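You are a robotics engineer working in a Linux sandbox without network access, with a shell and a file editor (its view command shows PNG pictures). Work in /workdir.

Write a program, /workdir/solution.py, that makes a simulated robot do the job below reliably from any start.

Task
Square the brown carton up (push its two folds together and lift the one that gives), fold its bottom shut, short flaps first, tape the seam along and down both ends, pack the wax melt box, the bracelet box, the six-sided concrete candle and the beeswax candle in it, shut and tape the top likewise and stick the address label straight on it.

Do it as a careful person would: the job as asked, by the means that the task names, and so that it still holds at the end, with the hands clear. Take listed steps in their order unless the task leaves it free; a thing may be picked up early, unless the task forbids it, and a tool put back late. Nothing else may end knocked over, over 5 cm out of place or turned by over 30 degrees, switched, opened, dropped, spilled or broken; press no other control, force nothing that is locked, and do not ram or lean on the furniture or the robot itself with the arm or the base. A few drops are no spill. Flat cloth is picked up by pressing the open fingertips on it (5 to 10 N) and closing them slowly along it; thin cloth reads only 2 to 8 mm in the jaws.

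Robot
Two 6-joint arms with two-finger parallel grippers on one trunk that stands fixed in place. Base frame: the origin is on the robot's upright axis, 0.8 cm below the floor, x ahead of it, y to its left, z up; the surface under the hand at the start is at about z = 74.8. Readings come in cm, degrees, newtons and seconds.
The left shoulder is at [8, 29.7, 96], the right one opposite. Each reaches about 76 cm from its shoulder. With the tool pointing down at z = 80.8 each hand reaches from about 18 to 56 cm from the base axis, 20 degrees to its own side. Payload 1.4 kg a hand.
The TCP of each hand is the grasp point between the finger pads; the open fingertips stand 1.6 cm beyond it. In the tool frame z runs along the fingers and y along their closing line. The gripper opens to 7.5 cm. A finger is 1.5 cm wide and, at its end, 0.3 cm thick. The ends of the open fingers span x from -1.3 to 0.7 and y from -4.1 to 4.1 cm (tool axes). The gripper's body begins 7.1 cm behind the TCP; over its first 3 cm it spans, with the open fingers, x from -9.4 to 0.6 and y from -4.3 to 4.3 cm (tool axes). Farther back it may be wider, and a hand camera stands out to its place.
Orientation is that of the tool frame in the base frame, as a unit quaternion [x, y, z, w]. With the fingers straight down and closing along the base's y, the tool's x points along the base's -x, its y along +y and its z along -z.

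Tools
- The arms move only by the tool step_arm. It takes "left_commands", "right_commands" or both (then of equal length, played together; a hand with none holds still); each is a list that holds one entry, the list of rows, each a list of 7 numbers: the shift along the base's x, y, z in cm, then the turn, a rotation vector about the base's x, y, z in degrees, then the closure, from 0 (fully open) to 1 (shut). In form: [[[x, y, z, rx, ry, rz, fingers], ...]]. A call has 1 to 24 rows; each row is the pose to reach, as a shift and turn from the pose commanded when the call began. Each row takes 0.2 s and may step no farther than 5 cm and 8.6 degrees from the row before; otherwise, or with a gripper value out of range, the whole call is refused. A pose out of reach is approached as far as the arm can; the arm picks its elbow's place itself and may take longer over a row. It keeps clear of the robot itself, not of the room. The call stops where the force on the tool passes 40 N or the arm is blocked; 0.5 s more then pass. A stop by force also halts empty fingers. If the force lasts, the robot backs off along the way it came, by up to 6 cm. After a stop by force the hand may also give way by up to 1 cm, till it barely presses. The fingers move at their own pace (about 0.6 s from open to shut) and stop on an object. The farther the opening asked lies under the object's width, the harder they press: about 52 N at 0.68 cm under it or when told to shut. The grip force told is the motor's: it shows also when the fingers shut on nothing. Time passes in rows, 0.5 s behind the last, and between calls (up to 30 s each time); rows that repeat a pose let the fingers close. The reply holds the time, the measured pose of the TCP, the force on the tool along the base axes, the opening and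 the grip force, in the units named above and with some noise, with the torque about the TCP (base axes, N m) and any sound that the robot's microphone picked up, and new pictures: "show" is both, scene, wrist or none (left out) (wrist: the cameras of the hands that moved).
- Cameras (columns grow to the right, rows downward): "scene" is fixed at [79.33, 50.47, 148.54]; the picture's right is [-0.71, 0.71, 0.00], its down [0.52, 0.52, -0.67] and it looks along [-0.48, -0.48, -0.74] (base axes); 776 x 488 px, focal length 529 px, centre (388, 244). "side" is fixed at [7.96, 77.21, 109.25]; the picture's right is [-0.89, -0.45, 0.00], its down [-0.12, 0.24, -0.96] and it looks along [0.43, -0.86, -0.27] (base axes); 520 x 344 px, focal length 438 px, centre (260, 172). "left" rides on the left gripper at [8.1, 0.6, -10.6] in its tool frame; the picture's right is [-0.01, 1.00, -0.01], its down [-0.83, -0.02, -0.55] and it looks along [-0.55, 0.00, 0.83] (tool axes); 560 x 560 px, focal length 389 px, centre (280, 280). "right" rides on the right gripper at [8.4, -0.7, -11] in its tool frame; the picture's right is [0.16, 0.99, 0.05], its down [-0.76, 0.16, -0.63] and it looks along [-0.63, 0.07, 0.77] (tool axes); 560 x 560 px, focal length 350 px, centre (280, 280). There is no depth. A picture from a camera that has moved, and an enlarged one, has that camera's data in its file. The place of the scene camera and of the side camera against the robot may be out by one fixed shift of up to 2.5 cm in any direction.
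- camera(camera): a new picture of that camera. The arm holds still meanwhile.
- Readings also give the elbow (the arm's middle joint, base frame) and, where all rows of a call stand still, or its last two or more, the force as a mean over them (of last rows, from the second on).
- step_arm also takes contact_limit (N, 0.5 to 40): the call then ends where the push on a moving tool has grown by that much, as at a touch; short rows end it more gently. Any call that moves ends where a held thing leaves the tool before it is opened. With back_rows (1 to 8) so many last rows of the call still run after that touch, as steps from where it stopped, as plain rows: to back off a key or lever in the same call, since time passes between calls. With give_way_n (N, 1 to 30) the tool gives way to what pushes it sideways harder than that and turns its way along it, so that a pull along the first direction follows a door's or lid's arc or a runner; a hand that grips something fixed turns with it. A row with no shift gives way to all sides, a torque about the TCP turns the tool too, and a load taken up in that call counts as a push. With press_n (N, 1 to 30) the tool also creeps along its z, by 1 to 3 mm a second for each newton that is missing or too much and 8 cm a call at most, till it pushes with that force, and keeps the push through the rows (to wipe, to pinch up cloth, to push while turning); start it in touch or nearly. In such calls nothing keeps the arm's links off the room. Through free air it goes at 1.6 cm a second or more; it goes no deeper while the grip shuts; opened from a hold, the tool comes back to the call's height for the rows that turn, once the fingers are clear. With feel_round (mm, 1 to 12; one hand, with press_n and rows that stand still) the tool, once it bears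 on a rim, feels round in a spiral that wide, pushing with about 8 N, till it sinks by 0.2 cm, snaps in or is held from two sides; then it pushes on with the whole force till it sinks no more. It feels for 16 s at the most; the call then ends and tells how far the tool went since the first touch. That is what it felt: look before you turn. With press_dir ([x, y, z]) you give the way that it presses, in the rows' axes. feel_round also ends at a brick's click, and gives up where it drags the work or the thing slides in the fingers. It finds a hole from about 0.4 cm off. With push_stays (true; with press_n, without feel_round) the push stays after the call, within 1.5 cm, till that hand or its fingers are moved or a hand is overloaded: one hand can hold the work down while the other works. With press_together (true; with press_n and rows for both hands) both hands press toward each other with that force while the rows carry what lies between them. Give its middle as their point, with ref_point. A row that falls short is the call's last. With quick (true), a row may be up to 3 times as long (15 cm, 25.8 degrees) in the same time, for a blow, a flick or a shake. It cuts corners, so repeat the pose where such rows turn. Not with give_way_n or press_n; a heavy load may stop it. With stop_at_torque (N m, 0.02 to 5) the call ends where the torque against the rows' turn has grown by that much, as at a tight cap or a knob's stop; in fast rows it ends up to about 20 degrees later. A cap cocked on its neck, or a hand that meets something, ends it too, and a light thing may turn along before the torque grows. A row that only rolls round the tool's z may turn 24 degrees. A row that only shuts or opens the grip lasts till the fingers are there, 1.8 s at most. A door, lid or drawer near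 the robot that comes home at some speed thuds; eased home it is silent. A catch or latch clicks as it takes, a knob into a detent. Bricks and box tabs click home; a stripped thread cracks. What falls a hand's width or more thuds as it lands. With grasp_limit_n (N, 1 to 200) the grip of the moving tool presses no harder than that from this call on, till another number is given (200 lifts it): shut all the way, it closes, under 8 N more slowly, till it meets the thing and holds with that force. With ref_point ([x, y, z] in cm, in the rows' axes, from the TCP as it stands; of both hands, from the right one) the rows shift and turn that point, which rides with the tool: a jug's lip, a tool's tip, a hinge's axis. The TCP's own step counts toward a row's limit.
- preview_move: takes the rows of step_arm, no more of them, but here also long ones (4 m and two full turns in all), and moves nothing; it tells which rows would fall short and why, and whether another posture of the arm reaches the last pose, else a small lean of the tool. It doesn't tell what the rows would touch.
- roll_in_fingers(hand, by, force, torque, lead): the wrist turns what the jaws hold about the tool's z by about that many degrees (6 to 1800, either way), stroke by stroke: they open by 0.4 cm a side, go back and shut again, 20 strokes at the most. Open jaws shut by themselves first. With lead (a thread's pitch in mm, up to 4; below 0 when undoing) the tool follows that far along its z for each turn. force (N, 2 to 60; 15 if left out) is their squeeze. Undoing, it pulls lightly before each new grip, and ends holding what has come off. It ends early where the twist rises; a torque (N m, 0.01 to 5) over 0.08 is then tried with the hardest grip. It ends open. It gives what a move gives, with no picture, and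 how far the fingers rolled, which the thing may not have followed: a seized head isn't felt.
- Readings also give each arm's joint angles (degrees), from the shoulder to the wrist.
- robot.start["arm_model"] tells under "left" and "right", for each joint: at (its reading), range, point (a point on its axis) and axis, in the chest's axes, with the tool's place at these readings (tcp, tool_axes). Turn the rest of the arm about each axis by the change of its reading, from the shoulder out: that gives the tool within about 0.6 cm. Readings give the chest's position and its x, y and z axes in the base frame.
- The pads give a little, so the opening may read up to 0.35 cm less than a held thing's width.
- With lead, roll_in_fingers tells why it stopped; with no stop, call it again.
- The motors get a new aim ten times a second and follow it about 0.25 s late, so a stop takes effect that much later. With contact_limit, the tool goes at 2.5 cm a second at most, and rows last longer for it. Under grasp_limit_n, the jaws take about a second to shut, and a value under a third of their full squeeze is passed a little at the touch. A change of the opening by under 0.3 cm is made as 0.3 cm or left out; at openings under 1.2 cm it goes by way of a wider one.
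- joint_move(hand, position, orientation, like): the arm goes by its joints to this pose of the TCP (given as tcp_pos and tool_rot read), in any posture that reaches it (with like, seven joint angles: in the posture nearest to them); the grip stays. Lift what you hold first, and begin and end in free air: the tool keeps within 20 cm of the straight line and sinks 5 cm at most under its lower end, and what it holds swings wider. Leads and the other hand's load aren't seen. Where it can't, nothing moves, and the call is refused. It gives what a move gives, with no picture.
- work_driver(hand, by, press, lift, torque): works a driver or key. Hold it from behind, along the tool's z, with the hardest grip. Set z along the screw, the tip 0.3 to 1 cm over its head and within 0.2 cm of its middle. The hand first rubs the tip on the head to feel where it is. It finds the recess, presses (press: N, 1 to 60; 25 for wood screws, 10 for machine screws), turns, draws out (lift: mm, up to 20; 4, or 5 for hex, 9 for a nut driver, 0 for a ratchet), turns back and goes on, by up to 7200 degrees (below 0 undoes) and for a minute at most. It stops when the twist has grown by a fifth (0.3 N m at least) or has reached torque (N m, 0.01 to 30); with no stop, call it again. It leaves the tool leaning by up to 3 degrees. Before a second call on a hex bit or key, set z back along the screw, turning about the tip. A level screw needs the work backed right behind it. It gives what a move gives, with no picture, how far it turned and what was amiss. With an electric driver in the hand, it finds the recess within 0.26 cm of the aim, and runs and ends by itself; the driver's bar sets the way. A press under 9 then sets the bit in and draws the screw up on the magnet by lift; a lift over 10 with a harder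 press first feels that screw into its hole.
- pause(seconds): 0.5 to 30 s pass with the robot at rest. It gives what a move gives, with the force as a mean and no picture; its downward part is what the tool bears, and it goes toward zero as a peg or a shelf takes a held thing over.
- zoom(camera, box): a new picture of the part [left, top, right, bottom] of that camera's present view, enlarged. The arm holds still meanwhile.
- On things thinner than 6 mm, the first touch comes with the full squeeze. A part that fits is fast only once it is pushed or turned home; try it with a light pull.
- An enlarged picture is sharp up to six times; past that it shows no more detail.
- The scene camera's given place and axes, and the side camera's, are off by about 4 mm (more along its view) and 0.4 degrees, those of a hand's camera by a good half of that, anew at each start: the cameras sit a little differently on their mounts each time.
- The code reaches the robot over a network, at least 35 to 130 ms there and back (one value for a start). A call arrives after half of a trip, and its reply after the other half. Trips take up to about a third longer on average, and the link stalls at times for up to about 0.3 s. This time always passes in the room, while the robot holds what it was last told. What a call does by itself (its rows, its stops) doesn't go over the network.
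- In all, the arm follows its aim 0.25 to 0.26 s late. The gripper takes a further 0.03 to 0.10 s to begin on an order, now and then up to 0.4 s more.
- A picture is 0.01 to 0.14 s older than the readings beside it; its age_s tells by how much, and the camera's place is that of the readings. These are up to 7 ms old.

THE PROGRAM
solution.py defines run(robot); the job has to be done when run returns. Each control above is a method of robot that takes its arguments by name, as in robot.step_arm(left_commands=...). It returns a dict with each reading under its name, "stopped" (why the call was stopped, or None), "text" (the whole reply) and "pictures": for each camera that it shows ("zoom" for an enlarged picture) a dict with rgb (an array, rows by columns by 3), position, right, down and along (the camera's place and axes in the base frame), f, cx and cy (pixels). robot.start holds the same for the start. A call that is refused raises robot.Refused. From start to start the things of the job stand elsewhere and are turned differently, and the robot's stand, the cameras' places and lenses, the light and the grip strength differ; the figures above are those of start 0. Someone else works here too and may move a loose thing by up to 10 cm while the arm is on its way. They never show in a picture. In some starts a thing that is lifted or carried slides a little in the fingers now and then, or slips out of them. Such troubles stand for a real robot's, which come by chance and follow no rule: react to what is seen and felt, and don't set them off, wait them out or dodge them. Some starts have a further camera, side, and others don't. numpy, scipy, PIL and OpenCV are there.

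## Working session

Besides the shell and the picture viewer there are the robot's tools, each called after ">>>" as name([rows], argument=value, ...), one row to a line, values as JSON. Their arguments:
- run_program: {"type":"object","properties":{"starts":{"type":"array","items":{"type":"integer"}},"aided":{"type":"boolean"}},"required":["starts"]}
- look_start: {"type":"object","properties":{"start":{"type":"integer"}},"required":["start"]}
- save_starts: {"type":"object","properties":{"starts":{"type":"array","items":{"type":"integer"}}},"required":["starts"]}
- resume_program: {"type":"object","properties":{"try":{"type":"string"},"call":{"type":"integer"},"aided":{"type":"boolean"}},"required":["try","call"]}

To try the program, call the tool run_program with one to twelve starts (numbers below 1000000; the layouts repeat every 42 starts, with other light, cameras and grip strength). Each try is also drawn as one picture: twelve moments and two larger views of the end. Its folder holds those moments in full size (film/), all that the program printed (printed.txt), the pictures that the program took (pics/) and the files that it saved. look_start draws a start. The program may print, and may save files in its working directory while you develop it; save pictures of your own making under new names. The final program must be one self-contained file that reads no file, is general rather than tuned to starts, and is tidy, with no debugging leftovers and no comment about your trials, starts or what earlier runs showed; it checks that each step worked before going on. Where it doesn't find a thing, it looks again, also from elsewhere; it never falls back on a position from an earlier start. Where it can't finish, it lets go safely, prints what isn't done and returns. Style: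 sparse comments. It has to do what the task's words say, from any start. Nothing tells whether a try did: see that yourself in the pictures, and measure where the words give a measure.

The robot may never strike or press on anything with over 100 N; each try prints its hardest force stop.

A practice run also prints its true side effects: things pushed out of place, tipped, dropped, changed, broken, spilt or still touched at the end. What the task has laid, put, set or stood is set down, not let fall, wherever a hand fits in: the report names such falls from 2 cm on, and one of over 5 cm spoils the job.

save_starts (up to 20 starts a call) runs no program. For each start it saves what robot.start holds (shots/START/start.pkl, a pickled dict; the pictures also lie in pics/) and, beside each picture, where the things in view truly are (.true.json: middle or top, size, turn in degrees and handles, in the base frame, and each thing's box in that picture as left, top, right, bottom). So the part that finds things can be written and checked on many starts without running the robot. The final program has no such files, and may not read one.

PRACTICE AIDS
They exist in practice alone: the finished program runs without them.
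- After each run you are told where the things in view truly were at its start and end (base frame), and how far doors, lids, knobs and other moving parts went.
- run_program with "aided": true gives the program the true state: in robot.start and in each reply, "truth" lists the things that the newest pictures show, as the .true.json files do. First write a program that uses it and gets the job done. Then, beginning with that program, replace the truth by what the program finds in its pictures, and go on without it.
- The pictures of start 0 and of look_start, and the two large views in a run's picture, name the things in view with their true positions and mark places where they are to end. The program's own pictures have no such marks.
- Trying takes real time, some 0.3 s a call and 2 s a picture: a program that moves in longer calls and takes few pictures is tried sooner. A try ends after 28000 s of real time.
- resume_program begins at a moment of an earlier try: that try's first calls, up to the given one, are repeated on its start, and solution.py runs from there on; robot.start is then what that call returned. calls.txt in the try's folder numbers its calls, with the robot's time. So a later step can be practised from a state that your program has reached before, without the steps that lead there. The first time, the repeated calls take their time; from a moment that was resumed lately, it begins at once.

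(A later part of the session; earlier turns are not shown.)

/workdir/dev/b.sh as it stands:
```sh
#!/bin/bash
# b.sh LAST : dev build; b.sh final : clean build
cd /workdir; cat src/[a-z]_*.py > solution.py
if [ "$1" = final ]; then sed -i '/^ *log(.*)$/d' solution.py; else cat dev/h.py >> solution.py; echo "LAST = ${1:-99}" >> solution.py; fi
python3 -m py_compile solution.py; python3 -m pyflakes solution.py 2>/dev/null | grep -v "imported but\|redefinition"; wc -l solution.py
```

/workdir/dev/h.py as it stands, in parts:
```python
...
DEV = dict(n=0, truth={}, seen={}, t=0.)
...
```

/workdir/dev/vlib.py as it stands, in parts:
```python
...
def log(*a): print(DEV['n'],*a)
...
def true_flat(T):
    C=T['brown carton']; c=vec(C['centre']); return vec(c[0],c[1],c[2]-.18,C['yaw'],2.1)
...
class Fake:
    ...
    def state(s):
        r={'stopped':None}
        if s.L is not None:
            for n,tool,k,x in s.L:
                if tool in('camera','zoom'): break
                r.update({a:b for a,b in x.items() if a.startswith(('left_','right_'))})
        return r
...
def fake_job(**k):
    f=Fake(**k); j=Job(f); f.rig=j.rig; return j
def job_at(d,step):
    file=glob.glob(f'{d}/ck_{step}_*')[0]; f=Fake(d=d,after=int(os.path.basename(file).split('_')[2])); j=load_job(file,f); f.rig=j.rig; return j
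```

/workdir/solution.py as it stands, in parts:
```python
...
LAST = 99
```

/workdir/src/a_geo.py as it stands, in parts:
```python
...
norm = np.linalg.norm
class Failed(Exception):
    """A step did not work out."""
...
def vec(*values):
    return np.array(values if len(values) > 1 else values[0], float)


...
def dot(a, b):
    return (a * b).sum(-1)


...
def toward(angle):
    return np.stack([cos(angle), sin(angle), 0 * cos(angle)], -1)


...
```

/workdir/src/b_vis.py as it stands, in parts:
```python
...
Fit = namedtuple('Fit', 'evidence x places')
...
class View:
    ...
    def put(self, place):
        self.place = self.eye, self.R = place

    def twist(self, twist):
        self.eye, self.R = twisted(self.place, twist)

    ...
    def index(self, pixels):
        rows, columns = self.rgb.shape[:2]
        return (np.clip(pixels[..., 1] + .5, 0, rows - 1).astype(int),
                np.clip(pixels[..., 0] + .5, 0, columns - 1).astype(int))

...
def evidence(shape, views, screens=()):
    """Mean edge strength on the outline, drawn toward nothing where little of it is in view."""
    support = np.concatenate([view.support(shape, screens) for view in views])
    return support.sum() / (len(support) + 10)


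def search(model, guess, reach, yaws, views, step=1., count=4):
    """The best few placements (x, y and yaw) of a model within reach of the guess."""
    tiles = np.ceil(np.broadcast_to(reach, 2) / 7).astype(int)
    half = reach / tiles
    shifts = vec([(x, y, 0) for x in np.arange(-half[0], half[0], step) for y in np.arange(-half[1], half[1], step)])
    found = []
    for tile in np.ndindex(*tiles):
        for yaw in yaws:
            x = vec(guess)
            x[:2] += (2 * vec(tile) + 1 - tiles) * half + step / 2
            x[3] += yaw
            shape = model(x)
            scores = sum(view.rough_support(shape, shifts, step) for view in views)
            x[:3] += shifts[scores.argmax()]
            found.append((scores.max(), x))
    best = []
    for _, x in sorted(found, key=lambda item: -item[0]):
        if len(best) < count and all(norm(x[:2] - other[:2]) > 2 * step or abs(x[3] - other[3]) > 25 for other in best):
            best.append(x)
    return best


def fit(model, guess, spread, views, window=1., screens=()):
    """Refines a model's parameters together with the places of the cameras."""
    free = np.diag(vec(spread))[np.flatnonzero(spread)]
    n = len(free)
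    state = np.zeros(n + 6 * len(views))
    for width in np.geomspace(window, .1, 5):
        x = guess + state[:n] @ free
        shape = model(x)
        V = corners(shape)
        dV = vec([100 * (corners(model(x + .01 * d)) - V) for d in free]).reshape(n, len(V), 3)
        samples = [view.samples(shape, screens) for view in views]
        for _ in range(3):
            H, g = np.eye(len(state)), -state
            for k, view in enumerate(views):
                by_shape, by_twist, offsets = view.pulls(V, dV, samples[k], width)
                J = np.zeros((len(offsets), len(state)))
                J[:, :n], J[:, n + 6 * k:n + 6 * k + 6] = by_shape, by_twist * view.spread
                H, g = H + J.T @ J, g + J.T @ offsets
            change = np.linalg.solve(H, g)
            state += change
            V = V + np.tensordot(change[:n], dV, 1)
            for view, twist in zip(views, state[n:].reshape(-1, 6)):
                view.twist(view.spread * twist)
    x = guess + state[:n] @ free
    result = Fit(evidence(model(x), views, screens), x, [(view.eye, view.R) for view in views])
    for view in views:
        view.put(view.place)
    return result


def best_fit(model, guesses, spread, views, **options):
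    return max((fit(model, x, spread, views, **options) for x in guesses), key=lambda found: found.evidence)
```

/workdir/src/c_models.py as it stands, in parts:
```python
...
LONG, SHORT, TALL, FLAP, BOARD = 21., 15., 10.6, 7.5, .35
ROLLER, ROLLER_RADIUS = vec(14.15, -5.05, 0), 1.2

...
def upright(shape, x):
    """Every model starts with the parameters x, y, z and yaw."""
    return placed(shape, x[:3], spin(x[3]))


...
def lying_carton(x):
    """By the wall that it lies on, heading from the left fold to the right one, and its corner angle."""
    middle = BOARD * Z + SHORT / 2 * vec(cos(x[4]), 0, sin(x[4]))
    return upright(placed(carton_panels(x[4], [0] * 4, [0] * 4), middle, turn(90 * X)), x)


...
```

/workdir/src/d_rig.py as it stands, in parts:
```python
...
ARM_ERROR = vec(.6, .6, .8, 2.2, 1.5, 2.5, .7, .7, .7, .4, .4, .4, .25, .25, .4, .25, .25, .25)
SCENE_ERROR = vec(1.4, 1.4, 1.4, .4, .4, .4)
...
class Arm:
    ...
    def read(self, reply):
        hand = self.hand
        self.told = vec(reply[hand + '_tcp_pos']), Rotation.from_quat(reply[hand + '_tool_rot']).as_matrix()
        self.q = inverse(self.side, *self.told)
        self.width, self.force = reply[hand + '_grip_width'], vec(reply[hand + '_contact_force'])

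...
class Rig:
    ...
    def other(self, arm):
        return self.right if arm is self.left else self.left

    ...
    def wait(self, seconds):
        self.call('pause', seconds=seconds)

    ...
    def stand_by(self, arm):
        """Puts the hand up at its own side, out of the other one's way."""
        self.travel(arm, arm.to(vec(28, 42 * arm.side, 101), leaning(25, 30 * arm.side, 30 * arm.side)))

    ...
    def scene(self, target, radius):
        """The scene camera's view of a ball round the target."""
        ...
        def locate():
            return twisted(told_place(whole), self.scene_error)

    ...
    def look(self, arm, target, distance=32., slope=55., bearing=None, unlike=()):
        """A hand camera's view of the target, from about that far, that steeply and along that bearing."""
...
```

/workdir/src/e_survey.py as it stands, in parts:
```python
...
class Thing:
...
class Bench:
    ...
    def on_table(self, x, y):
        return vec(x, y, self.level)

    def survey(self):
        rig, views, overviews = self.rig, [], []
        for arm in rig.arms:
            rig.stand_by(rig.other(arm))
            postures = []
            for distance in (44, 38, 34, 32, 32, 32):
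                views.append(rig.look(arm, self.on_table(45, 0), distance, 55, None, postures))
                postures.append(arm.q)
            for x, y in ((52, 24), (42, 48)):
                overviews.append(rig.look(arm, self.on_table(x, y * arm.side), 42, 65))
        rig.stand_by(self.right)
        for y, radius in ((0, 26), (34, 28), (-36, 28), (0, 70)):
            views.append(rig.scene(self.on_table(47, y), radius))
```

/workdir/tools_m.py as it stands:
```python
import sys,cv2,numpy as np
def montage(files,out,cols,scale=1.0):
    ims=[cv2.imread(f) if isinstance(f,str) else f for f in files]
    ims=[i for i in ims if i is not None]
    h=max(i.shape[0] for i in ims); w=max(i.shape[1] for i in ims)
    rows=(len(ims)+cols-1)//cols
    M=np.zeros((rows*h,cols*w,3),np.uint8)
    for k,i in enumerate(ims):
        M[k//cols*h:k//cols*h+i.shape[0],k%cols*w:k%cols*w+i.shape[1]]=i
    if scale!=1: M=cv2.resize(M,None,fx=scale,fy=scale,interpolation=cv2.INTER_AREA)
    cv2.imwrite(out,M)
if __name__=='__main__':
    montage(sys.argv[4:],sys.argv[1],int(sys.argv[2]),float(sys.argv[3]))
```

>>> run_program(starts=[2,3,4,6,7,9,12,15,16,19], aided=true)

```text
start 2: the program ran to its end; ended at 63 s after 42 calls; force stops 0; side effects: none; picture: runs/057_start2/film.png
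truly, at the start (base frame, cm): brown carton middle [47.5, 6.8, 74.3], turned -91.0 degrees; wax melt box middle [50.8, 45.7, 75.5], turned -172.0 degrees; brown carton inside top [42.8, 7.0, 82.0], turned -91.0 degrees; bracelet box middle [61.2, 30.7, 75.7], turned -45.0 degrees; six-sided concrete candle middle [49.0, 27.1, 76.3], turned 179.0 degrees; beeswax candle middle [38.6, 22.5, 78.0], turned 14.0 degrees; address label middle [51.1, -45.8, 81.6], turned -73.0 degrees; brown carton back bottom flap middle [38.0, -7.9, 75.2], turned to 0.0 degrees (shut 90.0, open 0.0); brown carton right bottom flap middle [38.3, -10.9, 74.6], turned to -0.0 degrees (shut 90.0, open 0.0); brown carton front bottom flap middle [38.4, 7.1, 74.3], turned to 0.0 degrees (shut 90.0, open 0.0); brown carton left bottom flap middle [38.8, 10.1, 75.0], turned to 0.0 degrees (shut 90.0, open 0.0); brown carton back wall middle [47.1, -8.1, 75.2], turned to 178.0 degrees (shut 90.0, open 0.0); brown carton right wall middle [47.0, -11.2, 74.6], turned to 2.0 degrees (shut 90.0, open 0.0); brown carton left wall middle [47.6, 9.8, 75.0], turned to 2.0 degrees (shut 90.0, open 0.0); brown carton back top flap middle [56.3, -8.4, 75.2], turned to 0.0 degrees (shut 90.0, open 0.0); brown carton right top flap middle [55.8, -11.4, 74.6], turned to -0.0 degrees (shut 90.0, open 0.0)
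truly, at the end (base frame, cm): brown carton middle [47.5, 6.8, 74.3], turned -91.0 degrees; wax melt box middle [50.8, 45.7, 75.5], turned -172.0 degrees; brown carton inside top [42.8, 7.0, 82.0], turned -91.0 degrees; bracelet box middle [61.2, 30.7, 75.7], turned -45.0 degrees; six-sided concrete candle middle [49.0, 27.1, 76.3], turned 179.0 degrees; beeswax candle middle [38.6, 22.5, 78.0], turned 14.0 degrees; address label middle [51.1, -45.8, 81.6], turned -73.0 degrees; label feeder middle [53.6, -45.0, 77.9], turned -73.0 degrees; brown carton left bottom flap middle [38.8, 10.1, 75.0], turned to 0.0 degrees (shut 90.0, open 0.0); brown carton right bottom flap middle [38.3, -10.9, 74.6], turned to -0.0 degrees (shut 90.0, open 0.0); red tape gun middle [58.1, -27.6, 77.0], turned 13.0 degrees; brown carton back bottom flap middle [38.0, -7.9, 75.2], turned to 0.0 degrees (shut 90.0, open 0.0)
truly, parts that move: brown carton back bottom flap turns from 90 (shut) to 0 (open) degrees: 0 at the start, 0 to 0 on the way, 0 at the end; brown carton right bottom flap turns from 90 (shut) to 0 (open) degrees: -0 at the start, -0 to -0 on the way, -0 at the end; brown carton front bottom flap turns from 90 (shut) to 0 (open) degrees: 0 at the start, 0 to 0 on the way, 0 at the end; brown carton left bottom flap turns from 90 (shut) to 0 (open) degrees: 0 at the start, 0 to 0 on the way, 0 at the end; brown carton back wall turns from 90 (shut) to 0 (open) degrees: 178 at the start, 178 to 178 on the way, 178 at the end; brown carton right wall turns from 90 (shut) to 0 (open) degrees: 2 at the start, 2 to 2 on the way, 2 at the end; brown carton left wall turns from 90 (shut) to 0 (open) degrees: 2 at the start, 2 to 2 on the way, 2 at the end; brown carton back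 top flap turns from 90 (shut) to 0 (open) degrees: 0 at the start, 0 to 0 on the way, 0 at the end
cpu 3 s, 346 MB

start 3: the program ran to its end; ended at 62 s after 41 calls; force stops 0; side effects: none; picture: runs/057_start3/film.png
truly, at the start (base frame, cm): brown carton middle [47.7, -0.6, 75.1], turned -71.0 degrees; wax melt box middle [69.7, 29.7, 76.1], turned -103.0 degrees; brown carton inside top [43.3, -2.1, 82.8], turned -71.0 degrees; bracelet box middle [57.2, 24.9, 76.3], turned -77.0 degrees; six-sided concrete candle middle [45.3, 20.7, 77.1], turned 20.0 degrees; beeswax candle middle [41.3, 43.5, 78.8], turned 4.0 degrees; address label middle [72.1, -48.9, 82.4], turned -95.0 degrees; brown carton left bottom flap middle [38.5, -0.5, 75.8], turned to 0.0 degrees (shut 90.0, open 0.0); brown carton front bottom flap middle [39.1, -3.5, 75.1], turned to 0.0 degrees (shut 90.0, open 0.0); brown carton back bottom flap middle [43.9, -17.7, 76.0], turned to 0.3 degrees (shut 90.0, open 0.0); brown carton left wall middle [46.8, 2.3, 75.8], turned to 2.0 degrees (shut 90.0, open 0.0); brown carton right bottom flap middle [45.2, -20.4, 75.3], turned to -0.0 degrees (shut 90.0, open 0.0); brown carton left top flap middle [55.1, 5.1, 75.8], turned to 0.0 degrees (shut 90.0, open 0.0); brown carton back wall middle [52.5, -14.8, 76.0], turned to 178.0 degrees (shut 90.0, open 0.0); brown carton front top flap middle [56.4, 2.4, 75.1], turned to 0.0 degrees (shut 90.0, open 0.0); brown carton back top flap middle [61.2, -11.8, 76.0], turned to 0.0 degrees (shut 90.0, open 0.0)
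truly, at the end (base frame, cm): brown carton middle [47.7, -0.6, 75.1], turned -71.0 degrees; wax melt box middle [69.7, 29.7, 76.1], turned -103.0 degrees; brown carton inside top [43.3, -2.1, 82.8], turned -71.0 degrees; bracelet box middle [57.2, 24.9, 76.3], turned -77.0 degrees; six-sided concrete candle middle [45.3, 20.7, 77.1], turned 20.0 degrees; beeswax candle middle [41.3, 43.5, 78.8], turned 4.0 degrees; address label middle [72.1, -48.9, 82.4], turned -95.0 degrees; red tape gun middle [52.8, -31.4, 77.8], turned -51.0 degrees; brown carton right bottom flap middle [45.2, -20.4, 75.3], turned to -0.0 degrees (shut 90.0, open 0.0); brown carton back bottom flap middle [43.9, -17.7, 76.0], turned to 0.3 degrees (shut 90.0, open 0.0)
truly, parts that move: brown carton left bottom flap turns from 90 (shut) to 0 (open) degrees: 0 at the start, 0 to 0 on the way, 0 at the end; brown carton front bottom flap turns from 90 (shut) to 0 (open) degrees: 0 at the start, 0 to 0 on the way, 0 at the end; brown carton back bottom flap turns from 90 (shut) to 0 (open) degrees: 0.3 at the start, 0.3 to 0.3 on the way, 0.3 at the end; brown carton left wall turns from 90 (shut) to 0 (open) degrees: 2 at the start, 2 to 2 on the way, 2 at the end; brown carton right bottom flap turns from 90 (shut) to 0 (open) degrees: -0 at the start, -0 to -0 on the way, -0 at the end; brown carton left top flap turns from 90 (shut) to 0 (open) degrees: 0 at the start, 0 to 0 on the way, 0 at the end; brown carton back wall turns from 90 (shut) to 0 (open) degrees: 178 at the start, 178 to 178 on the way, 178 at the end; brown carton front top flap turns from 90 (shut) to 0 (open) degrees: 0 at the start, 0 to 0 on the way, 0 at the end
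cpu 3 s, 346 MB

start 4: the program ran to its end; ended at 62 s after 42 calls; force stops 0; side effects: none; picture: runs/057_start4/film.png
truly, at the start (base frame, cm): brown carton middle [32.8, -1.2, 73.5], turned -21.0 degrees; wax melt box middle [56.1, 17.3, 74.7], turned -142.0 degrees; brown carton inside top [31.2, -5.6, 81.2], turned -21.0 degrees; bracelet box middle [40.9, 39.7, 74.9], turned 81.0 degrees; six-sided concrete candle middle [35.9, 27.2, 75.6], turned 175.0 degrees; beeswax candle middle [43.7, 21.1, 77.4], turned -52.0 degrees; address label middle [58.9, -39.5, 80.9], turned -96.0 degrees; brown carton left bottom flap middle [26.9, -8.2, 74.2], turned to 0.0 degrees (shut 90.0, open 0.0); brown carton front bottom flap middle [29.6, -9.7, 73.5], turned to 0.0 degrees (shut 90.0, open 0.0); brown carton left wall middle [30.0, -0.1, 74.2], turned to 2.0 degrees (shut 90.0, open 0.0); brown carton left top flap middle [33.2, 8.1, 74.2], turned to 0.0 degrees (shut 90.0, open 0.0); brown carton back bottom flap middle [43.6, -15.0, 74.4], turned to 0.0 degrees (shut 90.0, open 0.0); brown carton front top flap middle [36.1, 7.4, 73.5], turned to 0.0 degrees (shut 90.0, open 0.0); brown carton back wall middle [46.8, -6.5, 74.4], turned to 178.0 degrees (shut 90.0, open 0.0); brown carton right bottom flap middle [46.5, -15.7, 73.8], turned to -0.0 degrees (shut 90.0, open 0.0); red tape gun middle [39.9, -28.6, 76.2], turned -52.0 degrees
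truly, at the end (base frame, cm): brown carton middle [32.8, -1.2, 73.5], turned -21.0 degrees; wax melt box middle [56.1, 17.3, 74.7], turned -142.0 degrees; brown carton inside top [31.2, -5.6, 81.2], turned -21.0 degrees; bracelet box middle [40.9, 39.7, 74.9], turned 81.0 degrees; six-sided concrete candle middle [35.9, 27.2, 75.6], turned 175.0 degrees; beeswax candle middle [43.7, 21.1, 77.4], turned -52.0 degrees; address label middle [58.9, -39.5, 80.9], turned -96.0 degrees; red tape gun middle [39.9, -28.6, 76.2], turned -52.0 degrees; brown carton back bottom flap middle [43.6, -15.0, 74.4], turned to 0.0 degrees (shut 90.0, open 0.0); label feeder middle [61.5, -39.8, 77.1], turned -96.0 degrees; brown carton right bottom flap middle [46.5, -15.7, 73.8], turned to -0.0 degrees (shut 90.0, open 0.0); brown carton front bottom flap middle [29.6, -9.7, 73.5], turned to 0.0 degrees (shut 90.0, open 0.0); brown carton left bottom flap middle [26.9, -8.2, 74.2], turned to 0.0 degrees (shut 90.0, open 0.0); brown carton left top flap middle [33.2, 8.1, 74.2], turned to 0.0 degrees (shut 90.0, open 0.0)
truly, parts that move: brown carton left bottom flap turns from 90 (shut) to 0 (open) degrees: 0 at the start, 0 to 0 on the way, 0 at the end; brown carton front bottom flap turns from 90 (shut) to 0 (open) degrees: 0 at the start, 0 to 0 on the way, 0 at the end; brown carton left wall turns from 90 (shut) to 0 (open) degrees: 2 at the start, 2 to 2 on the way, 2 at the end; brown carton left top flap turns from 90 (shut) to 0 (open) degrees: 0 at the start, 0 to 0 on the way, 0 at the end; brown carton back bottom flap turns from 90 (shut) to 0 (open) degrees: 0 at the start, 0 to 0 on the way, 0 at the end; brown carton front top flap turns from 90 (shut) to 0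 (open) degrees: 0 at the start, 0 to 0 on the way, 0 at the end; brown carton back wall turns from 90 (shut) to 0 (open) degrees: 178 at the start, 178 to 178 on the way, 178 at the end; brown carton right bottom flap turns from 90 (shut) to 0 (open) degrees: -0 at the start, -0 to -0 on the way, -0 at the end
cpu 3 s, 346 MB

start 6: the program ran to its end; ended at 63 s after 41 calls; force stops 0; side effects: none; picture: runs/057_start6/film.png
truly, at the start (base frame, cm): brown carton middle [53.4, 17.7, 74.9], turned -100.0 degrees; wax melt box middle [59.7, 49.2, 76.1], turned -142.0 degrees; brown carton inside top [48.7, 18.5, 82.5], turned -100.0 degrees; bracelet box middle [45.2, 54.6, 76.3], turned -43.0 degrees; six-sided concrete candle middle [54.9, 34.6, 76.7], turned -73.0 degrees; beeswax candle middle [36.1, 41.5, 78.2], turned -71.0 degrees; address label middle [63.5, -34.0, 82.2], turned -105.0 degrees; brown carton back bottom flap middle [41.9, 4.5, 75.8], turned to 0.0 degrees (shut 90.0, open 0.0); brown carton back wall middle [50.9, 3.0, 75.8], turned to 178.0 degrees (shut 90.0, open 0.0); brown carton front bottom flap middle [44.4, 19.3, 74.9], turned to 0.0 degrees (shut 90.0, open 0.0); brown carton left bottom flap middle [45.3, 22.2, 75.5], turned to 0.0 degrees (shut 90.0, open 0.0); red tape gun middle [55.9, -17.5, 77.6], turned 45.0 degrees; brown carton back top flap middle [59.9, 1.4, 75.8], turned to 0.0 degrees (shut 90.0, open 0.0); brown carton left wall middle [53.9, 20.7, 75.5], turned to 2.0 degrees (shut 90.0, open 0.0)
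truly, at the end (base frame, cm): brown carton middle [53.4, 17.7, 74.9], turned -100.0 degrees; wax melt box middle [59.7, 49.2, 76.1], turned -142.0 degrees; brown carton inside top [48.7, 18.5, 82.5], turned -100.0 degrees; bracelet box middle [45.2, 54.6, 76.3], turned -43.0 degrees; six-sided concrete candle middle [54.9, 34.6, 76.7], turned -73.0 degrees; beeswax candle middle [36.1, 41.5, 78.2], turned -71.0 degrees; address label middle [63.5, -34.0, 82.2], turned -105.0 degrees; brown carton left bottom flap middle [45.3, 22.2, 75.5], turned to 0.0 degrees (shut 90.0, open 0.0); brown carton front bottom flap middle [44.4, 19.3, 74.9], turned to 0.0 degrees (shut 90.0, open 0.0); brown carton left wall middle [53.9, 20.7, 75.5], turned to 2.0 degrees (shut 90.0, open 0.0)
truly, parts that move: brown carton back bottom flap turns from 90 (shut) to 0 (open) degrees: 0 at the start, 0 to 0 on the way, 0 at the end; brown carton back wall turns from 90 (shut) to 0 (open) degrees: 178 at the start, 178 to 178 on the way, 178 at the end; brown carton front bottom flap turns from 90 (shut) to 0 (open) degrees: 0 at the start, 0 to 0 on the way, 0 at the end; brown carton left bottom flap turns from 90 (shut) to 0 (open) degrees: 0 at the start, 0 to 0 on the way, 0 at the end; brown carton back top flap turns from 90 (shut) to 0 (open) degrees: 0 at the start, 0 to 0 on the way, 0 at the end; brown carton left wall turns from 90 (shut) to 0 (open) degrees: 2 at the start, 2 to 2 on the way, 2 at the end; brown carton left top flap turns from 90 (shut) to 0 (open) degrees: 0 at the start, 0 to 0 on the way, 0 at the end; brown carton front top flap turns from 90 (shut) to 0 (open) degrees: 0 at the start, 0 to 0 on the way, 0 at the end
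cpu 3 s, 346 MB

start 7: the program ran to its end; ended at 62 s after 41 calls; force stops 0; side effects: none; picture: runs/057_start7/film.png
truly, at the start (base frame, cm): wax melt box middle [49.4, 15.3, 74.8], turned -158.0 degrees; brown carton inside top [36.6, -6.2, 81.3], turned -97.0 degrees; bracelet box middle [58.8, 25.4, 75.0], turned -169.0 degrees; six-sided concrete candle middle [41.3, 35.5, 75.6], turned 102.0 degrees; beeswax candle middle [34.5, 12.2, 77.2], turned 71.0 degrees; address label middle [30.6, -59.2, 81.0], turned -122.0 degrees; brown carton back bottom flap middle [30.3, -20.6, 74.6], turned to 0.0 degrees (shut 90.0, open 0.0); brown carton right bottom flap middle [30.3, -23.6, 73.9], turned to -0.0 degrees (shut 90.0, open 0.0); brown carton front bottom flap middle [32.2, -5.7, 73.7], turned to 0.0 degrees (shut 90.0, open 0.0); brown carton back wall middle [39.3, -21.7, 74.6], turned to 178.0 degrees (shut 90.0, open 0.0); brown carton left bottom flap middle [33.0, -2.8, 74.3], turned to 0.0 degrees (shut 90.0, open 0.0); brown carton right wall middle [39.0, -24.7, 73.9], turned to 2.0 degrees (shut 90.0, open 0.0); brown carton left wall middle [41.6, -3.9, 74.3], turned to 2.0 degrees (shut 90.0, open 0.0); brown carton back top flap middle [48.4, -22.9, 74.6], turned to 0.0 degrees (shut 90.0, open 0.0); brown carton front top flap middle [50.3, -8.0, 73.7], turned to 0.0 degrees (shut 90.0, open 0.0); brown carton left top flap middle [50.3, -5.0, 74.3], turned to 0.0 degrees (shut 90.0, open 0.0)
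truly, at the end (base frame, cm): brown carton middle [41.2, -6.8, 73.7], turned -97.0 degrees; wax melt box middle [49.4, 15.3, 74.8], turned -158.0 degrees; brown carton inside top [36.6, -6.2, 81.3], turned -97.0 degrees; bracelet box middle [58.8, 25.4, 75.0], turned -169.0 degrees; six-sided concrete candle middle [41.3, 35.5, 75.6], turned 102.0 degrees; beeswax candle middle [34.5, 12.2, 77.2], turned 71.0 degrees; address label middle [30.6, -59.2, 81.0], turned -122.0 degrees; label feeder middle [32.8, -60.6, 77.2], turned -122.0 degrees; red tape gun middle [43.2, -40.4, 76.4], turned -13.0 degrees; brown carton right bottom flap middle [30.3, -23.6, 73.9], turned to -0.0 degrees (shut 90.0, open 0.0); brown carton right wall middle [39.0, -24.7, 73.9], turned to 2.0 degrees (shut 90.0, open 0.0); brown carton back bottom flap middle [30.3, -20.6, 74.6], turned to 0.0 degrees (shut 90.0, open 0.0); brown carton back wall middle [39.3, -21.7, 74.6], turned to 178.0 degrees (shut 90.0, open 0.0); brown carton right top flap middle [47.6, -25.8, 73.9], turned to -0.0 degrees (shut 90.0, open 0.0); brown carton back top flap middle [48.4, -22.9, 74.6], turned to 0.0 degrees (shut 90.0, open 0.0)
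truly, parts that move: brown carton back bottom flap turns from 90 (shut) to 0 (open) degrees: 0 at the start, 0 to 0 on the way, 0 at the end; brown carton right bottom flap turns from 90 (shut) to 0 (open) degrees: -0 at the start, -0 to -0 on the way, -0 at the end; brown carton front bottom flap turns from 90 (shut) to 0 (open) degrees: 0 at the start, 0 to 0 on the way, 0 at the end; brown carton back wall turns from 90 (shut) to 0 (open) degrees: 178 at the start, 178 to 178 on the way, 178 at the end; brown carton left bottom flap turns from 90 (shut) to 0 (open) degrees: 0 at the start, 0 to 0 on the way, 0 at the end; brown carton right wall turns from 90 (shut) to 0 (open) degrees: 2 at the start, 2 to 2 on the way, 2 at the end; brown carton left wall turns from 90 (shut) to 0 (open) degrees: 2 at the start, 2 to 2 on the way, 2 at the end; brown carton back top flap turns from 90 (shut) to 0 (open) degrees: 0 at the start, 0 to 0 on the way, 0 at the end
cpu 3 s, 347 MB

start 9: the program ran to its end; ended at 66 s after 41 calls; force stops 0; side effects: none; picture: runs/057_start9/film.png
truly, at the start (base frame, cm): brown carton middle [43.0, 7.0, 74.9], turned -70.0 degrees; wax melt box middle [62.6, 1.8, 76.1], turned -70.0 degrees; brown carton inside top [38.5, 5.4, 82.6], turned -70.0 degrees; bracelet box middle [53.8, 33.3, 76.3], turned 1.0 degrees; six-sided concrete candle middle [37.2, 28.0, 76.9], turned -33.0 degrees; beeswax candle middle [49.3, 48.1, 78.5], turned -72.0 degrees; address label middle [59.9, -46.1, 82.2], turned -49.0 degrees; brown carton back bottom flap middle [39.5, -10.2, 75.8], turned to 0.0 degrees (shut 90.0, open 0.0); brown carton front bottom flap middle [34.4, 3.9, 74.9], turned to 0.0 degrees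 (shut 90.0, open 0.0); brown carton left bottom flap middle [33.7, 6.8, 75.5], turned to 0.0 degrees (shut 90.0, open 0.0); brown carton right bottom flap middle [40.9, -12.9, 75.1], turned to -0.0 degrees (shut 90.0, open 0.0); brown carton back wall middle [48.1, -7.1, 75.8], turned to 178.0 degrees (shut 90.0, open 0.0); brown carton left wall middle [41.9, 9.8, 75.5], turned to 2.0 degrees (shut 90.0, open 0.0); red tape gun middle [50.5, -25.9, 77.6], turned 37.0 degrees; brown carton back top flap middle [56.7, -4.0, 75.8], turned to 0.0 degrees (shut 90.0, open 0.0); brown carton front top flap middle [51.6, 10.1, 74.9], turned to 0.0 degrees (shut 90.0, open 0.0)
truly, at the end (base frame, cm): brown carton middle [43.0, 7.0, 74.9], turned -70.0 degrees; wax melt box middle [62.6, 1.8, 76.1], turned -70.0 degrees; brown carton inside top [38.5, 5.4, 82.6], turned -70.0 degrees; bracelet box middle [53.8, 33.3, 76.3], turned 1.0 degrees; six-sided concrete candle middle [37.2, 28.0, 76.9], turned -33.0 degrees; beeswax candle middle [49.3, 48.1, 78.5], turned -72.0 degrees; address label middle [59.9, -46.1, 82.2], turned -49.0 degrees; red tape gun middle [50.5, -25.9, 77.6], turned 37.0 degrees; brown carton right bottom flap middle [40.9, -12.9, 75.1], turned to -0.0 degrees (shut 90.0, open 0.0); label feeder middle [61.9, -44.3, 78.5], turned -49.0 degrees; brown carton back bottom flap middle [39.5, -10.2, 75.8], turned to 0.0 degrees (shut 90.0, open 0.0); brown carton left wall middle [41.9, 9.8, 75.5], turned to 2.0 degrees (shut 90.0, open 0.0); brown carton left bottom flap middle [33.7, 6.8, 75.5], turned to 0.0 degrees (shut 90.0, open 0.0)
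truly, parts that move: brown carton back bottom flap turns from 90 (shut) to 0 (open) degrees: 0 at the start, 0 to 0 on the way, 0 at the end; brown carton front bottom flap turns from 90 (shut) to 0 (open) degrees: 0 at the start, 0 to 0 on the way, 0 at the end; brown carton left bottom flap turns from 90 (shut) to 0 (open) degrees: 0 at the start, 0 to 0 on the way, 0 at the end; brown carton right bottom flap turns from 90 (shut) to 0 (open) degrees: -0 at the start, -0 to -0 on the way, -0 at the end; brown carton back wall turns from 90 (shut) to 0 (open) degrees: 178 at the start, 178 to 178 on the way, 178 at the end; brown carton left wall turns from 90 (shut) to 0 (open) degrees: 2 at the start, 2 to 2 on the way, 2 at the end; brown carton back top flap turns from 90 (shut) to 0 (open) degrees: 0 at the start, 0 to 0 on the way, 0 at the end; brown carton front top flap turns from 90 (shut) to 0 (open) degrees: 0 at the start, 0 to 0 on the way, 0 at the end
cpu 3 s, 347 MB

start 12: the program ran to its end; ended at 63 s after 41 calls; force stops 0; side effects: none; picture: runs/057_start12/film.png
truly, at the start (base frame, cm): brown carton middle [50.4, 17.7, 74.2], turned -124.0 degrees; wax melt box middle [55.1, 44.9, 75.3], turned -83.0 degrees; brown carton inside top [46.5, 20.3, 81.8], turned -124.0 degrees; bracelet box middle [67.8, 42.5, 75.5], turned -145.0 degrees; six-sided concrete candle middle [68.4, 34.1, 76.1], turned 65.0 degrees; beeswax candle middle [48.0, 52.2, 77.8], turned -32.0 degrees; address label middle [51.3, -36.8, 81.5], turned -96.0 degrees; brown carton right bottom flap middle [33.1, 7.5, 74.4], turned to -0.0 degrees (shut 90.0, open 0.0); brown carton back bottom flap middle [34.5, 10.3, 75.1], turned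 to 0.0 degrees (shut 90.0, open 0.0); brown carton right wall middle [40.4, 2.7, 74.4], turned to 2.0 degrees (shut 90.0, open 0.0); brown carton back wall middle [42.1, 5.2, 75.1], turned to 178.0 degrees (shut 90.0, open 0.0); brown carton left bottom flap middle [44.8, 25.0, 74.8], turned to 0.0 degrees (shut 90.0, open 0.0); brown carton right top flap middle [47.7, -2.2, 74.4], turned to -0.0 degrees (shut 90.0, open 0.0); brown carton front bottom flap middle [42.8, 22.7, 74.2], turned to 0.0 degrees (shut 90.0, open 0.0); brown carton back top flap middle [49.7, 0.1, 75.1], turned to 0.0 degrees (shut 90.0, open 0.0); red tape gun middle [45.5, -20.4, 76.9], turned 5.0 degrees
truly, at the end (base frame, cm): brown carton middle [50.4, 17.7, 74.2], turned -124.0 degrees; wax melt box middle [55.1, 44.9, 75.3], turned -83.0 degrees; brown carton inside top [46.5, 20.3, 81.8], turned -124.0 degrees; bracelet box middle [67.8, 42.5, 75.5], turned -145.0 degrees; six-sided concrete candle middle [68.4, 34.1, 76.1], turned 65.0 degrees; beeswax candle middle [48.0, 52.2, 77.8], turned -32.0 degrees; address label middle [51.3, -36.8, 81.5], turned -96.0 degrees; label feeder middle [53.8, -37.0, 77.7], turned -96.0 degrees; brown carton left bottom flap middle [44.8, 25.0, 74.8], turned to 0.0 degrees (shut 90.0, open 0.0); brown carton front bottom flap middle [42.8, 22.7, 74.2], turned to 0.0 degrees (shut 90.0, open 0.0); red tape gun middle [45.5, -20.4, 76.9], turned 5.0 degrees; brown carton back bottom flap middle [34.5, 10.3, 75.1], turned to 0.0 degrees (shut 90.0, open 0.0); brown carton left wall middle [52.1, 20.2, 74.8], turned to 2.0 degrees (shut 90.0, open 0.0); brown carton right bottom flap middle [33.1, 7.5, 74.4], turned to -0.0 degrees (shut 90.0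, open 0.0)
truly, parts that move: brown carton right bottom flap turns from 90 (shut) to 0 (open) degrees: -0 at the start, -0 to -0 on the way, -0 at the end; brown carton back bottom flap turns from 90 (shut) to 0 (open) degrees: 0 at the start, 0 to 0 on the way, 0 at the end; brown carton right wall turns from 90 (shut) to 0 (open) degrees: 2 at the start, 2 to 2 on the way, 2 at the end; brown carton back wall turns from 90 (shut) to 0 (open) degrees: 178 at the start, 178 to 178 on the way, 178 at the end; brown carton left bottom flap turns from 90 (shut) to 0 (open) degrees: 0 at the start, 0 to 0 on the way, 0 at the end; brown carton right top flap turns from 90 (shut) to 0 (open) degrees: -0 at the start, -0 to -0 on the way, -0 at the end; brown carton front bottom flap turns from 90 (shut) to 0 (open) degrees: 0 at the start, 0 to 0 on the way, 0 at the end; brown carton back top flap turns from 90 (shut) to 0 (open) degrees: 0 at the start, 0 to 0 on the way, 0 at the end
cpu 4 s, 346 MB

start 15: the program ran to its end; ended at 63 s after 41 calls; force stops 0; side effects: none; picture: runs/057_start15/film.png
truly, at the start (base frame, cm): brown carton middle [51.1, 15.2, 74.1], turned -73.0 degrees; wax melt box middle [33.6, 36.3, 75.4], turned -94.0 degrees; brown carton inside top [46.6, 13.8, 81.8], turned -73.0 degrees; bracelet box middle [51.5, 38.1, 75.6], turned 137.0 degrees; six-sided concrete candle middle [66.4, 19.9, 76.1], turned -38.0 degrees; beeswax candle middle [47.2, 49.0, 77.8], turned 78.0 degrees; address label middle [58.4, -37.7, 81.5], turned -79.0 degrees; brown carton back bottom flap middle [46.8, -1.8, 75.1], turned to 0.0 degrees (shut 90.0, open 0.0); brown carton right bottom flap middle [48.1, -4.6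, 74.4], turned to -0.0 degrees (shut 90.0, open 0.0); brown carton front bottom flap middle [42.4, 12.5, 74.1], turned to 0.0 degrees (shut 90.0, open 0.0); brown carton left bottom flap middle [41.9, 15.5, 74.8], turned to 0.0 degrees (shut 90.0, open 0.0); brown carton back wall middle [55.6, 0.9, 75.1], turned to 178.0 degrees (shut 90.0, open 0.0); brown carton right wall middle [56.5, -2.0, 74.4], turned to 2.0 degrees (shut 90.0, open 0.0); brown carton left wall middle [50.2, 18.1, 74.8], turned to 2.0 degrees (shut 90.0, open 0.0); brown carton back top flap middle [64.3, 3.6, 75.1], turned to 0.0 degrees (shut 90.0, open 0.0)
truly, at the end (base frame, cm): brown carton middle [51.1, 15.2, 74.1], turned -73.0 degrees; wax melt box middle [33.6, 36.3, 75.4], turned -94.0 degrees; brown carton inside top [46.6, 13.8, 81.8], turned -73.0 degrees; bracelet box middle [51.5, 38.1, 75.6], turned 137.0 degrees; six-sided concrete candle middle [66.4, 19.9, 76.1], turned -38.0 degrees; beeswax candle middle [47.2, 49.0, 77.8], turned 78.0 degrees; address label middle [58.4, -37.7, 81.5], turned -79.0 degrees; brown carton left bottom flap middle [41.9, 15.5, 74.8], turned to 0.0 degrees (shut 90.0, open 0.0); label feeder middle [61.0, -37.3, 77.7], turned -79.0 degrees; brown carton left wall middle [50.2, 18.1, 74.8], turned to 2.0 degrees (shut 90.0, open 0.0); brown carton front bottom flap middle [42.4, 12.5, 74.1], turned to 0.0 degrees (shut 90.0, open 0.0)
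truly, parts that move: brown carton back bottom flap turns from 90 (shut) to 0 (open) degrees: 0 at the start, 0 to 0 on the way, 0 at the end; brown carton right bottom flap turns from 90 (shut) to 0 (open) degrees: -0 at the start, -0 to -0 on the way, -0 at the end; brown carton front bottom flap turns from 90 (shut) to 0 (open) degrees: 0 at the start, 0 to 0 on the way, 0 at the end; brown carton left bottom flap turns from 90 (shut) to 0 (open) degrees: 0 at the start, 0 to 0 on the way, 0 at the end; brown carton back wall turns from 90 (shut) to 0 (open) degrees: 178 at the start, 178 to 178 on the way, 178 at the end; brown carton right wall turns from 90 (shut) to 0 (open) degrees: 2 at the start, 2 to 2 on the way, 2 at the end; brown carton left wall turns from 90 (shut) to 0 (open) degrees: 2 at the start, 2 to 2 on the way, 2 at the end; brown carton back top flap turns from 90 (shut) to 0 (open) degrees: 0 at the start, 0 to 0 on the way, 0 at the end
cpu 3 s, 346 MB

start 16: the program ran to its end; ended at 62 s after 41 calls; force stops 0; side effects: none; picture: runs/057_start16/film.png
truly, at the start (base frame, cm): brown carton middle [41.2, 3.6, 74.6], turned -76.0 degrees; wax melt box middle [61.0, 28.3, 75.7], turned 59.0 degrees; brown carton inside top [36.6, 2.5, 82.3], turned -76.0 degrees; bracelet box middle [49.5, 22.1, 75.9], turned 44.0 degrees; six-sided concrete candle middle [64.8, 11.0, 76.6], turned -177.0 degrees; beeswax candle middle [49.9, 37.3, 78.3], turned 85.0 degrees; address label middle [68.3, -40.2, 81.9], turned -98.0 degrees; brown carton front bottom flap middle [32.3, 1.4, 74.6], turned to 0.0 degrees (shut 90.0, open 0.0); brown carton back bottom flap middle [35.8, -13.1, 75.5], turned to 0.0 degrees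 (shut 90.0, open 0.0); brown carton left bottom flap middle [32.0, 4.4, 75.3], turned to 0.0 degrees (shut 90.0, open 0.0); brown carton right bottom flap middle [36.9, -16.0, 74.9], turned to -0.0 degrees (shut 90.0, open 0.0); brown carton left wall middle [40.5, 6.5, 75.3], turned to 2.0 degrees (shut 90.0, open 0.0); brown carton back wall middle [44.7, -11.0, 75.5], turned to 178.0 degrees (shut 90.0, open 0.0); brown carton right wall middle [45.4, -13.9, 74.9], turned to 2.0 degrees (shut 90.0, open 0.0); brown carton left top flap middle [49.0, 8.6, 75.3], turned to 0.0 degrees (shut 90.0, open 0.0); brown carton front top flap middle [50.1, 5.7, 74.6], turned to 0.0 degrees (shut 90.0, open 0.0)
truly, at the end (base frame, cm): wax melt box middle [61.0, 28.3, 75.7], turned 59.0 degrees; brown carton inside top [36.6, 2.5, 82.3], turned -76.0 degrees; bracelet box middle [49.5, 22.1, 75.9], turned 44.0 degrees; six-sided concrete candle middle [64.8, 11.0, 76.6], turned -177.0 degrees; beeswax candle middle [49.9, 37.3, 78.3], turned 85.0 degrees; address label middle [68.3, -40.2, 81.9], turned -98.0 degrees; red tape gun middle [45.7, -29.2, 77.3], turned -28.0 degrees; brown carton back bottom flap middle [35.8, -13.1, 75.5], turned to 0.0 degrees (shut 90.0, open 0.0); brown carton back wall middle [44.7, -11.0, 75.5], turned to 178.0 degrees (shut 90.0, open 0.0)
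truly, parts that move: brown carton front bottom flap turns from 90 (shut) to 0 (open) degrees: 0 at the start, 0 to 0 on the way, 0 at the end; brown carton back bottom flap turns from 90 (shut) to 0 (open) degrees: 0 at the start, 0 to 0 on the way, 0 at the end; brown carton left bottom flap turns from 90 (shut) to 0 (open) degrees: 0 at the start, 0 to 0 on the way, 0 at the end; brown carton right bottom flap turns from 90 (shut) to 0 (open) degrees: -0 at the start, -0 to -0 on the way, -0 at the end; brown carton left wall turns from 90 (shut) to 0 (open) degrees: 2 at the start, 2 to 2 on the way, 2 at the end; brown carton back wall turns from 90 (shut) to 0 (open) degrees: 178 at the start, 178 to 178 on the way, 178 at the end; brown carton right wall turns from 90 (shut) to 0 (open) degrees: 2 at the start, 2 to 2 on the way, 2 at the end; brown carton left top flap turns from 90 (shut) to 0 (open) degrees: 0 at the start, 0 to 0 on the way, 0 at the end
cpu 3 s, 346 MB

start 19: the program ran to its end; ended at 62 s after 41 calls; force stops 0; side effects: none; picture: runs/057_start19/film.png
truly, at the start (base frame, cm): brown carton middle [44.2, 4.5, 74.1], turned -123.0 degrees; wax melt box middle [28.5, 17.3, 75.3], turned -85.0 degrees; brown carton inside top [40.3, 7.1, 81.8], turned -123.0 degrees; bracelet box middle [53.0, 20.1, 75.5], turned 68.0 degrees; six-sided concrete candle middle [33.0, 28.1, 76.1], turned -147.0 degrees; beeswax candle middle [50.0, 39.4, 77.7], turned -52.0 degrees; address label middle [39.3, -56.9, 81.4], turned -54.0 degrees; brown carton back bottom flap middle [28.5, -3.2, 75.0], turned to 0.0 degrees (shut 90.0, open 0.0); brown carton right bottom flap middle [27.2, -5.9, 74.4], turned to -0.0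 degrees (shut 90.0, open 0.0); brown carton back wall middle [36.2, -8.1, 75.0], turned to 178.0 degrees (shut 90.0, open 0.0); brown carton right wall middle [34.5, -10.7, 74.4], turned to 2.0 degrees (shut 90.0, open 0.0); brown carton front bottom flap middle [36.5, 9.4, 74.1], turned to 0.0 degrees (shut 90.0, open 0.0); brown carton back top flap middle [43.9, -13.0, 75.0], turned to 0.0 degrees (shut 90.0, open 0.0); brown carton right top flap middle [41.9, -15.3, 74.4], turned to -0.0 degrees (shut 90.0, open 0.0); brown carton left bottom flap middle [38.5, 11.8, 74.8], turned to 0.0 degrees (shut 90.0, open 0.0); brown carton left wall middle [45.9, 7.1, 74.8], turned to 2.0 degrees (shut 90.0, open 0.0)
truly, at the end (base frame, cm): brown carton middle [44.2, 4.5, 74.1], turned -123.0 degrees; wax melt box middle [28.5, 17.3, 75.3], turned -85.0 degrees; brown carton inside top [40.3, 7.1, 81.8], turned -123.0 degrees; bracelet box middle [53.0, 20.1, 75.5], turned 68.0 degrees; six-sided concrete candle middle [33.0, 28.1, 76.1], turned -147.0 degrees; beeswax candle middle [50.0, 39.4, 77.7], turned -52.0 degrees; address label middle [39.3, -56.9, 81.4], turned -54.0 degrees; label feeder middle [41.4, -55.3, 77.7], turned -54.0 degrees; red tape gun middle [49.8, -32.8, 76.8], turned 3.0 degrees; brown carton right top flap middle [41.9, -15.3, 74.4], turned to -0.0 degrees (shut 90.0, open 0.0); brown carton right wall middle [34.5, -10.7, 74.4], turned to 2.0 degrees (shut 90.0, open 0.0); brown carton back top flap middle [43.9, -13.0, 75.0], turned to 0.0 degrees (shut 90.0, open 0.0); brown carton left bottom flap middle [38.5, 11.8, 74.8], turned to 0.0 degrees (shut 90.0, open 0.0); brown carton back wall middle [36.2, -8.1, 75.0], turned to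 178.0 degrees (shut 90.0, open 0.0); brown carton front bottom flap middle [36.5, 9.4, 74.1], turned to 0.0 degrees (shut 90.0, open 0.0); brown carton right bottom flap middle [27.2, -5.9, 74.4], turned to -0.0 degrees (shut 90.0, open 0.0)
truly, parts that move: brown carton back bottom flap turns from 90 (shut) to 0 (open) degrees: 0 at the start, 0 to 0 on the way, 0 at the end; brown carton right bottom flap turns from 90 (shut) to 0 (open) degrees: -0 at the start, -0 to -0 on the way, -0 at the end; brown carton back wall turns from 90 (shut) to 0 (open) degrees: 178 at the start, 178 to 178 on the way, 178 at the end; brown carton right wall turns from 90 (shut) to 0 (open) degrees: 2 at the start, 2 to 2 on the way, 2 at the end; brown carton front bottom flap turns from 90 (shut) to 0 (open) degrees: 0 at the start, 0 to 0 on the way, 0 at the end; brown carton back top flap turns from 90 (shut) to 0 (open) degrees: 0 at the start, 0 to 0 on the way, 0 at the end; brown carton right top flap turns from 90 (shut) to 0 (open) degrees: -0 at the start, -0 to -0 on the way, -0 at the end; brown carton left bottom flap turns from 90 (shut) to 0 (open) degrees: 0 at the start, 0 to 0 on the way, 0 at the end
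cpu 3 s, 346 MB
```

```bash
cd /workdir; python3 - <<'E'
s=open('src/e_survey.py').read()
a=s.index("    def survey")
s=s[:a]+'''    def survey(self):
        rig, views, overviews = self.rig, [], []
        for arm in rig.arms:
            rig.stand_by(rig.other(arm))
            postures = []
            for distance in (44, 38, 34, 32, 32, 32):
                views.append(rig.look(arm, self.on_table(45, 0), distance, 55, None, postures))
                postures.append(arm.q)
            for x, y in ((52, 24), (42, 48)):
                overviews.append(rig.look(arm, self.on_table(x, y * arm.side), 42, 65))
        rig.stand_by(self.right)
        views.append(rig.scene(self.on_table(47, 0), 26))
        overviews += [rig.scene(self.on_table(47, y), radius) for y, radius in ((34, 28), (-36, 28), (0, 70))]
        self.find_carton(views)
        for view in overviews:
            view.put(view.locate())
        self.views = views + overviews

    def find_carton(self, views):
        """Finds the flat carton, which also serves as the pattern for calibrating arms and cameras."""
        def sight(view, guesses, window):
            return best_fit(lying_carton, guesses, (3, 3, 1, 5, 0), [view], window=window, slack=12)

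        guess, best = vec(*self.on_table(45, 5), -90, FLAT), Fit(0, None, None)
        for view in views[::6] + views[1::3]:
            found = sight(view, search(lying_carton, guess, (21, 28), range(-88, 90, 8), [view], 2, 3), 2)
            best = max(best, found, key=lambda found: found.evidence)
            if best.evidence > .55:
                break
        x = best.x
        sightings = [sight(view, search(lying_carton, x, 7, (-6, 0, 6), [view], 1.5, 2), 1.5) for view in views]
        x = self.calibrate(x, views, sightings)
        reverse = x + vec(*SHORT * toward(x[3]), 180, 0)
        if evidence(lying_carton(reverse), views) > evidence(lying_carton(x), views) + .02:
            x = reverse
        log('rev', evidence(lying_carton(reverse), views), evidence(lying_carton(x), views), vec([s.evidence for s in sightings]))
        x = self.calibrate(x, views, [sight(view, [x], .7) for view in views])
        self.level = x[2]
        self.carton = Thing('carton', lying_carton, x, (2, 2, 0, 5, 0))
        self.things.append(self.carton)

    def calibrate(self, guess, views, sightings):
        """Sets the errors of arms and cameras under which the sightings agree, and returns what they show."""
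        rig = self.rig

        def marks(x, place):
            points = upright([vec([-10, -12, 0], [-10, 12, 0], [25, 12, 0], [25, -12, 0], [7, 0, 15])], x)[0]
            return (points - place[0]) @ place[1]

        def residuals(state):
            rig.left.error, rig.right.error = state[:36].reshape(2, -1) * ARM_ERROR
            rig.scene_error = state[36:42] * SCENE_ERROR
            x[:4] = guess[:4] + 10 * state[42:]
            misses = vec([(marks(x, view.locate()) - points).ravel() for view, points in seen]) / .35
            size = dot(misses, misses)[:, None] / 40 + 1e-9
            return np.r_[state, (misses * np.sqrt(np.log1p(size) / size)).ravel()]

        seen = [(view, marks(found.x, found.places[0])) for view, found in zip(views, sightings) if found.evidence > .3]
        if len(seen) < 9:
            raise Failed('the carton was not found')
        x = guess.copy()
        r = residuals(least_squares(residuals, np.zeros(46), ftol=1e-3).x)
        log('calibrated', x, len(seen), norm(r[:42]), norm(r[46:].reshape(-1, 15), axis=1).round(1))
        for view in views:
            view.put(view.locate())
        return x
'''
open('src/e_survey.py','w').write(s)
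s=open('src/b_vis.py').read()
s=s.replace("window=1., screens=()):","window=1., screens=(), slack=1.):").replace("by_twist * view.spread","by_twist * view.spread * slack").replace("view.twist(view.spread * twist)","view.twist(view.spread * slack * twist)")
s=s.replace("""    best = []
    for _, x in sorted""","""    for view in views:
        view.blurred.clear()
    best = []
    for _, x in sorted""")
open('src/b_vis.py','w').write(s)
s=open('src/c_models.py').read()
s=s.replace("ROLLER, ROLLER_RADIUS","FLAT = 2.1\nROLLER, ROLLER_RADIUS",1)
open('src/c_models.py','w').write(s)
E
cat > /tmp/t2.py <<'E'
exec(open('/workdir/dev/vlib.py').read())
for s in sys.argv[1:]:
    j=fake_job(d=f'/workdir/runs/057_start{s}'); t=time.time(); j.rig.travel=lambda *a:j.rig.wait(1)
    j.survey(); print('##',s,round(time.time()-t),j.carton.x-true_flat(DEV['truth']),j.left.error[:6].round(1),j.right.error[:6].round(1),j.rig.scene_error.round(1))
E
export OMP_NUM_THREADS=1; python3 /tmp/t2.py 2 3 4 6 7 > /tmp/o1 2>&1 & python3 /tmp/t2.py 9 12 15 16 19 > /tmp/o2 2>&1; wait; cat /tmp/o1 /tmp/o2 | sed 's/\([0-9]\.[0-9][0-9]\)[0-9]*/\1/g' | awk 'NR%4!=1'
```

```text
Traceback (most recent call last):
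  File "/tmp/t2.py", line 4, in <module>
    j.survey(); print('##',s,round(time.time()-t),j.carton.x-true_flat(DEV['truth']),j.left.error[:6].round(1),j.right.error[:6].round(1),j.rig.scene_error.round(1))
  File "/workdir/src/e_survey.py", line 42, in survey
    views.append(rig.look(arm, self.on_table(45, 0), distance, 55, None, postures))
                 ~~~~~~~~^^^^^^^^^^^^^^^^^^^^^^^^^^^^^^^^^^^^^^^^^^^^^^^^^^^^^^^^^
  File "/workdir/src/d_rig.py", line 224, in view
  File "/workdir/src/d_rig.py", line 103, in call
    reply = getattr(self.robot, tool)(**arguments)
  File "<string>", line 57, in picture
TypeError: 'NoneType' object is not subscriptable
[ WARN:0@0.25] global loadsave.cpp:275 findDecoder imread_('/workdir/runs/057_start9/pics/003_left.png'): can't open/read file: check file path/integrity
  File "/tmp/t2.py", line 4, in <module>
    j.survey(); print('##',s,round(time.time()-t),j.carton.x-true_flat(DEV['truth']),j.left.error[:6].round(1),j.right.error[:6].round(1),j.rig.scene_error.round(1))
    ~~~~~~~~^^
    views.append(rig.look(arm, self.on_table(45, 0), distance, 55, None, postures))
                 ~~~~~~~~^^^^^^^^^^^^^^^^^^^^^^^^^^^^^^^^^^^^^^^^^^^^^^^^^^^^^^^^^
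  File "/workdir/src/d_rig.py", line 268, in look
           ~~~~~~~~~^^^^^
  File "/workdir/src/d_rig.py", line 224, in view
    picture = self.call('camera', camera=arm.hand)['pictures'][arm.hand]
  File "/workdir/src/d_rig.py", line 103, in call
    reply = getattr(self.robot, tool)(**arguments)
  File "<string>", line 58, in camera
TypeError: 'NoneType' object is not subscriptable
```

```bash
cd /workdir; ls runs/057_start2/pics/*.png | xargs -n1 basename | tr '\n' ' '; head -8 runs/057_start2/calls.txt
```

```text
000_left.png 000_right.png 000_scene.png 000_side.png 004_left.png 006_left.png 009_left.png 013_left.png 015_left.png 018_left.png 020_left.png 022_left.png 026_right.png 029_right.png 031_right.png 035_right.png 037_right.png 040_right.png 042_right.png 044_right.png 047_zoom.png 048_zoom.png 049_zoom.png 050_zoom.png 1 2.8 s step_arm
2 5.8 s step_arm
3 5.8 s camera
4 9.7 s step_arm
5 9.8 s camera
6 11.8 s step_arm
7 11.9 s camera
8 17.4 s step_arm
```

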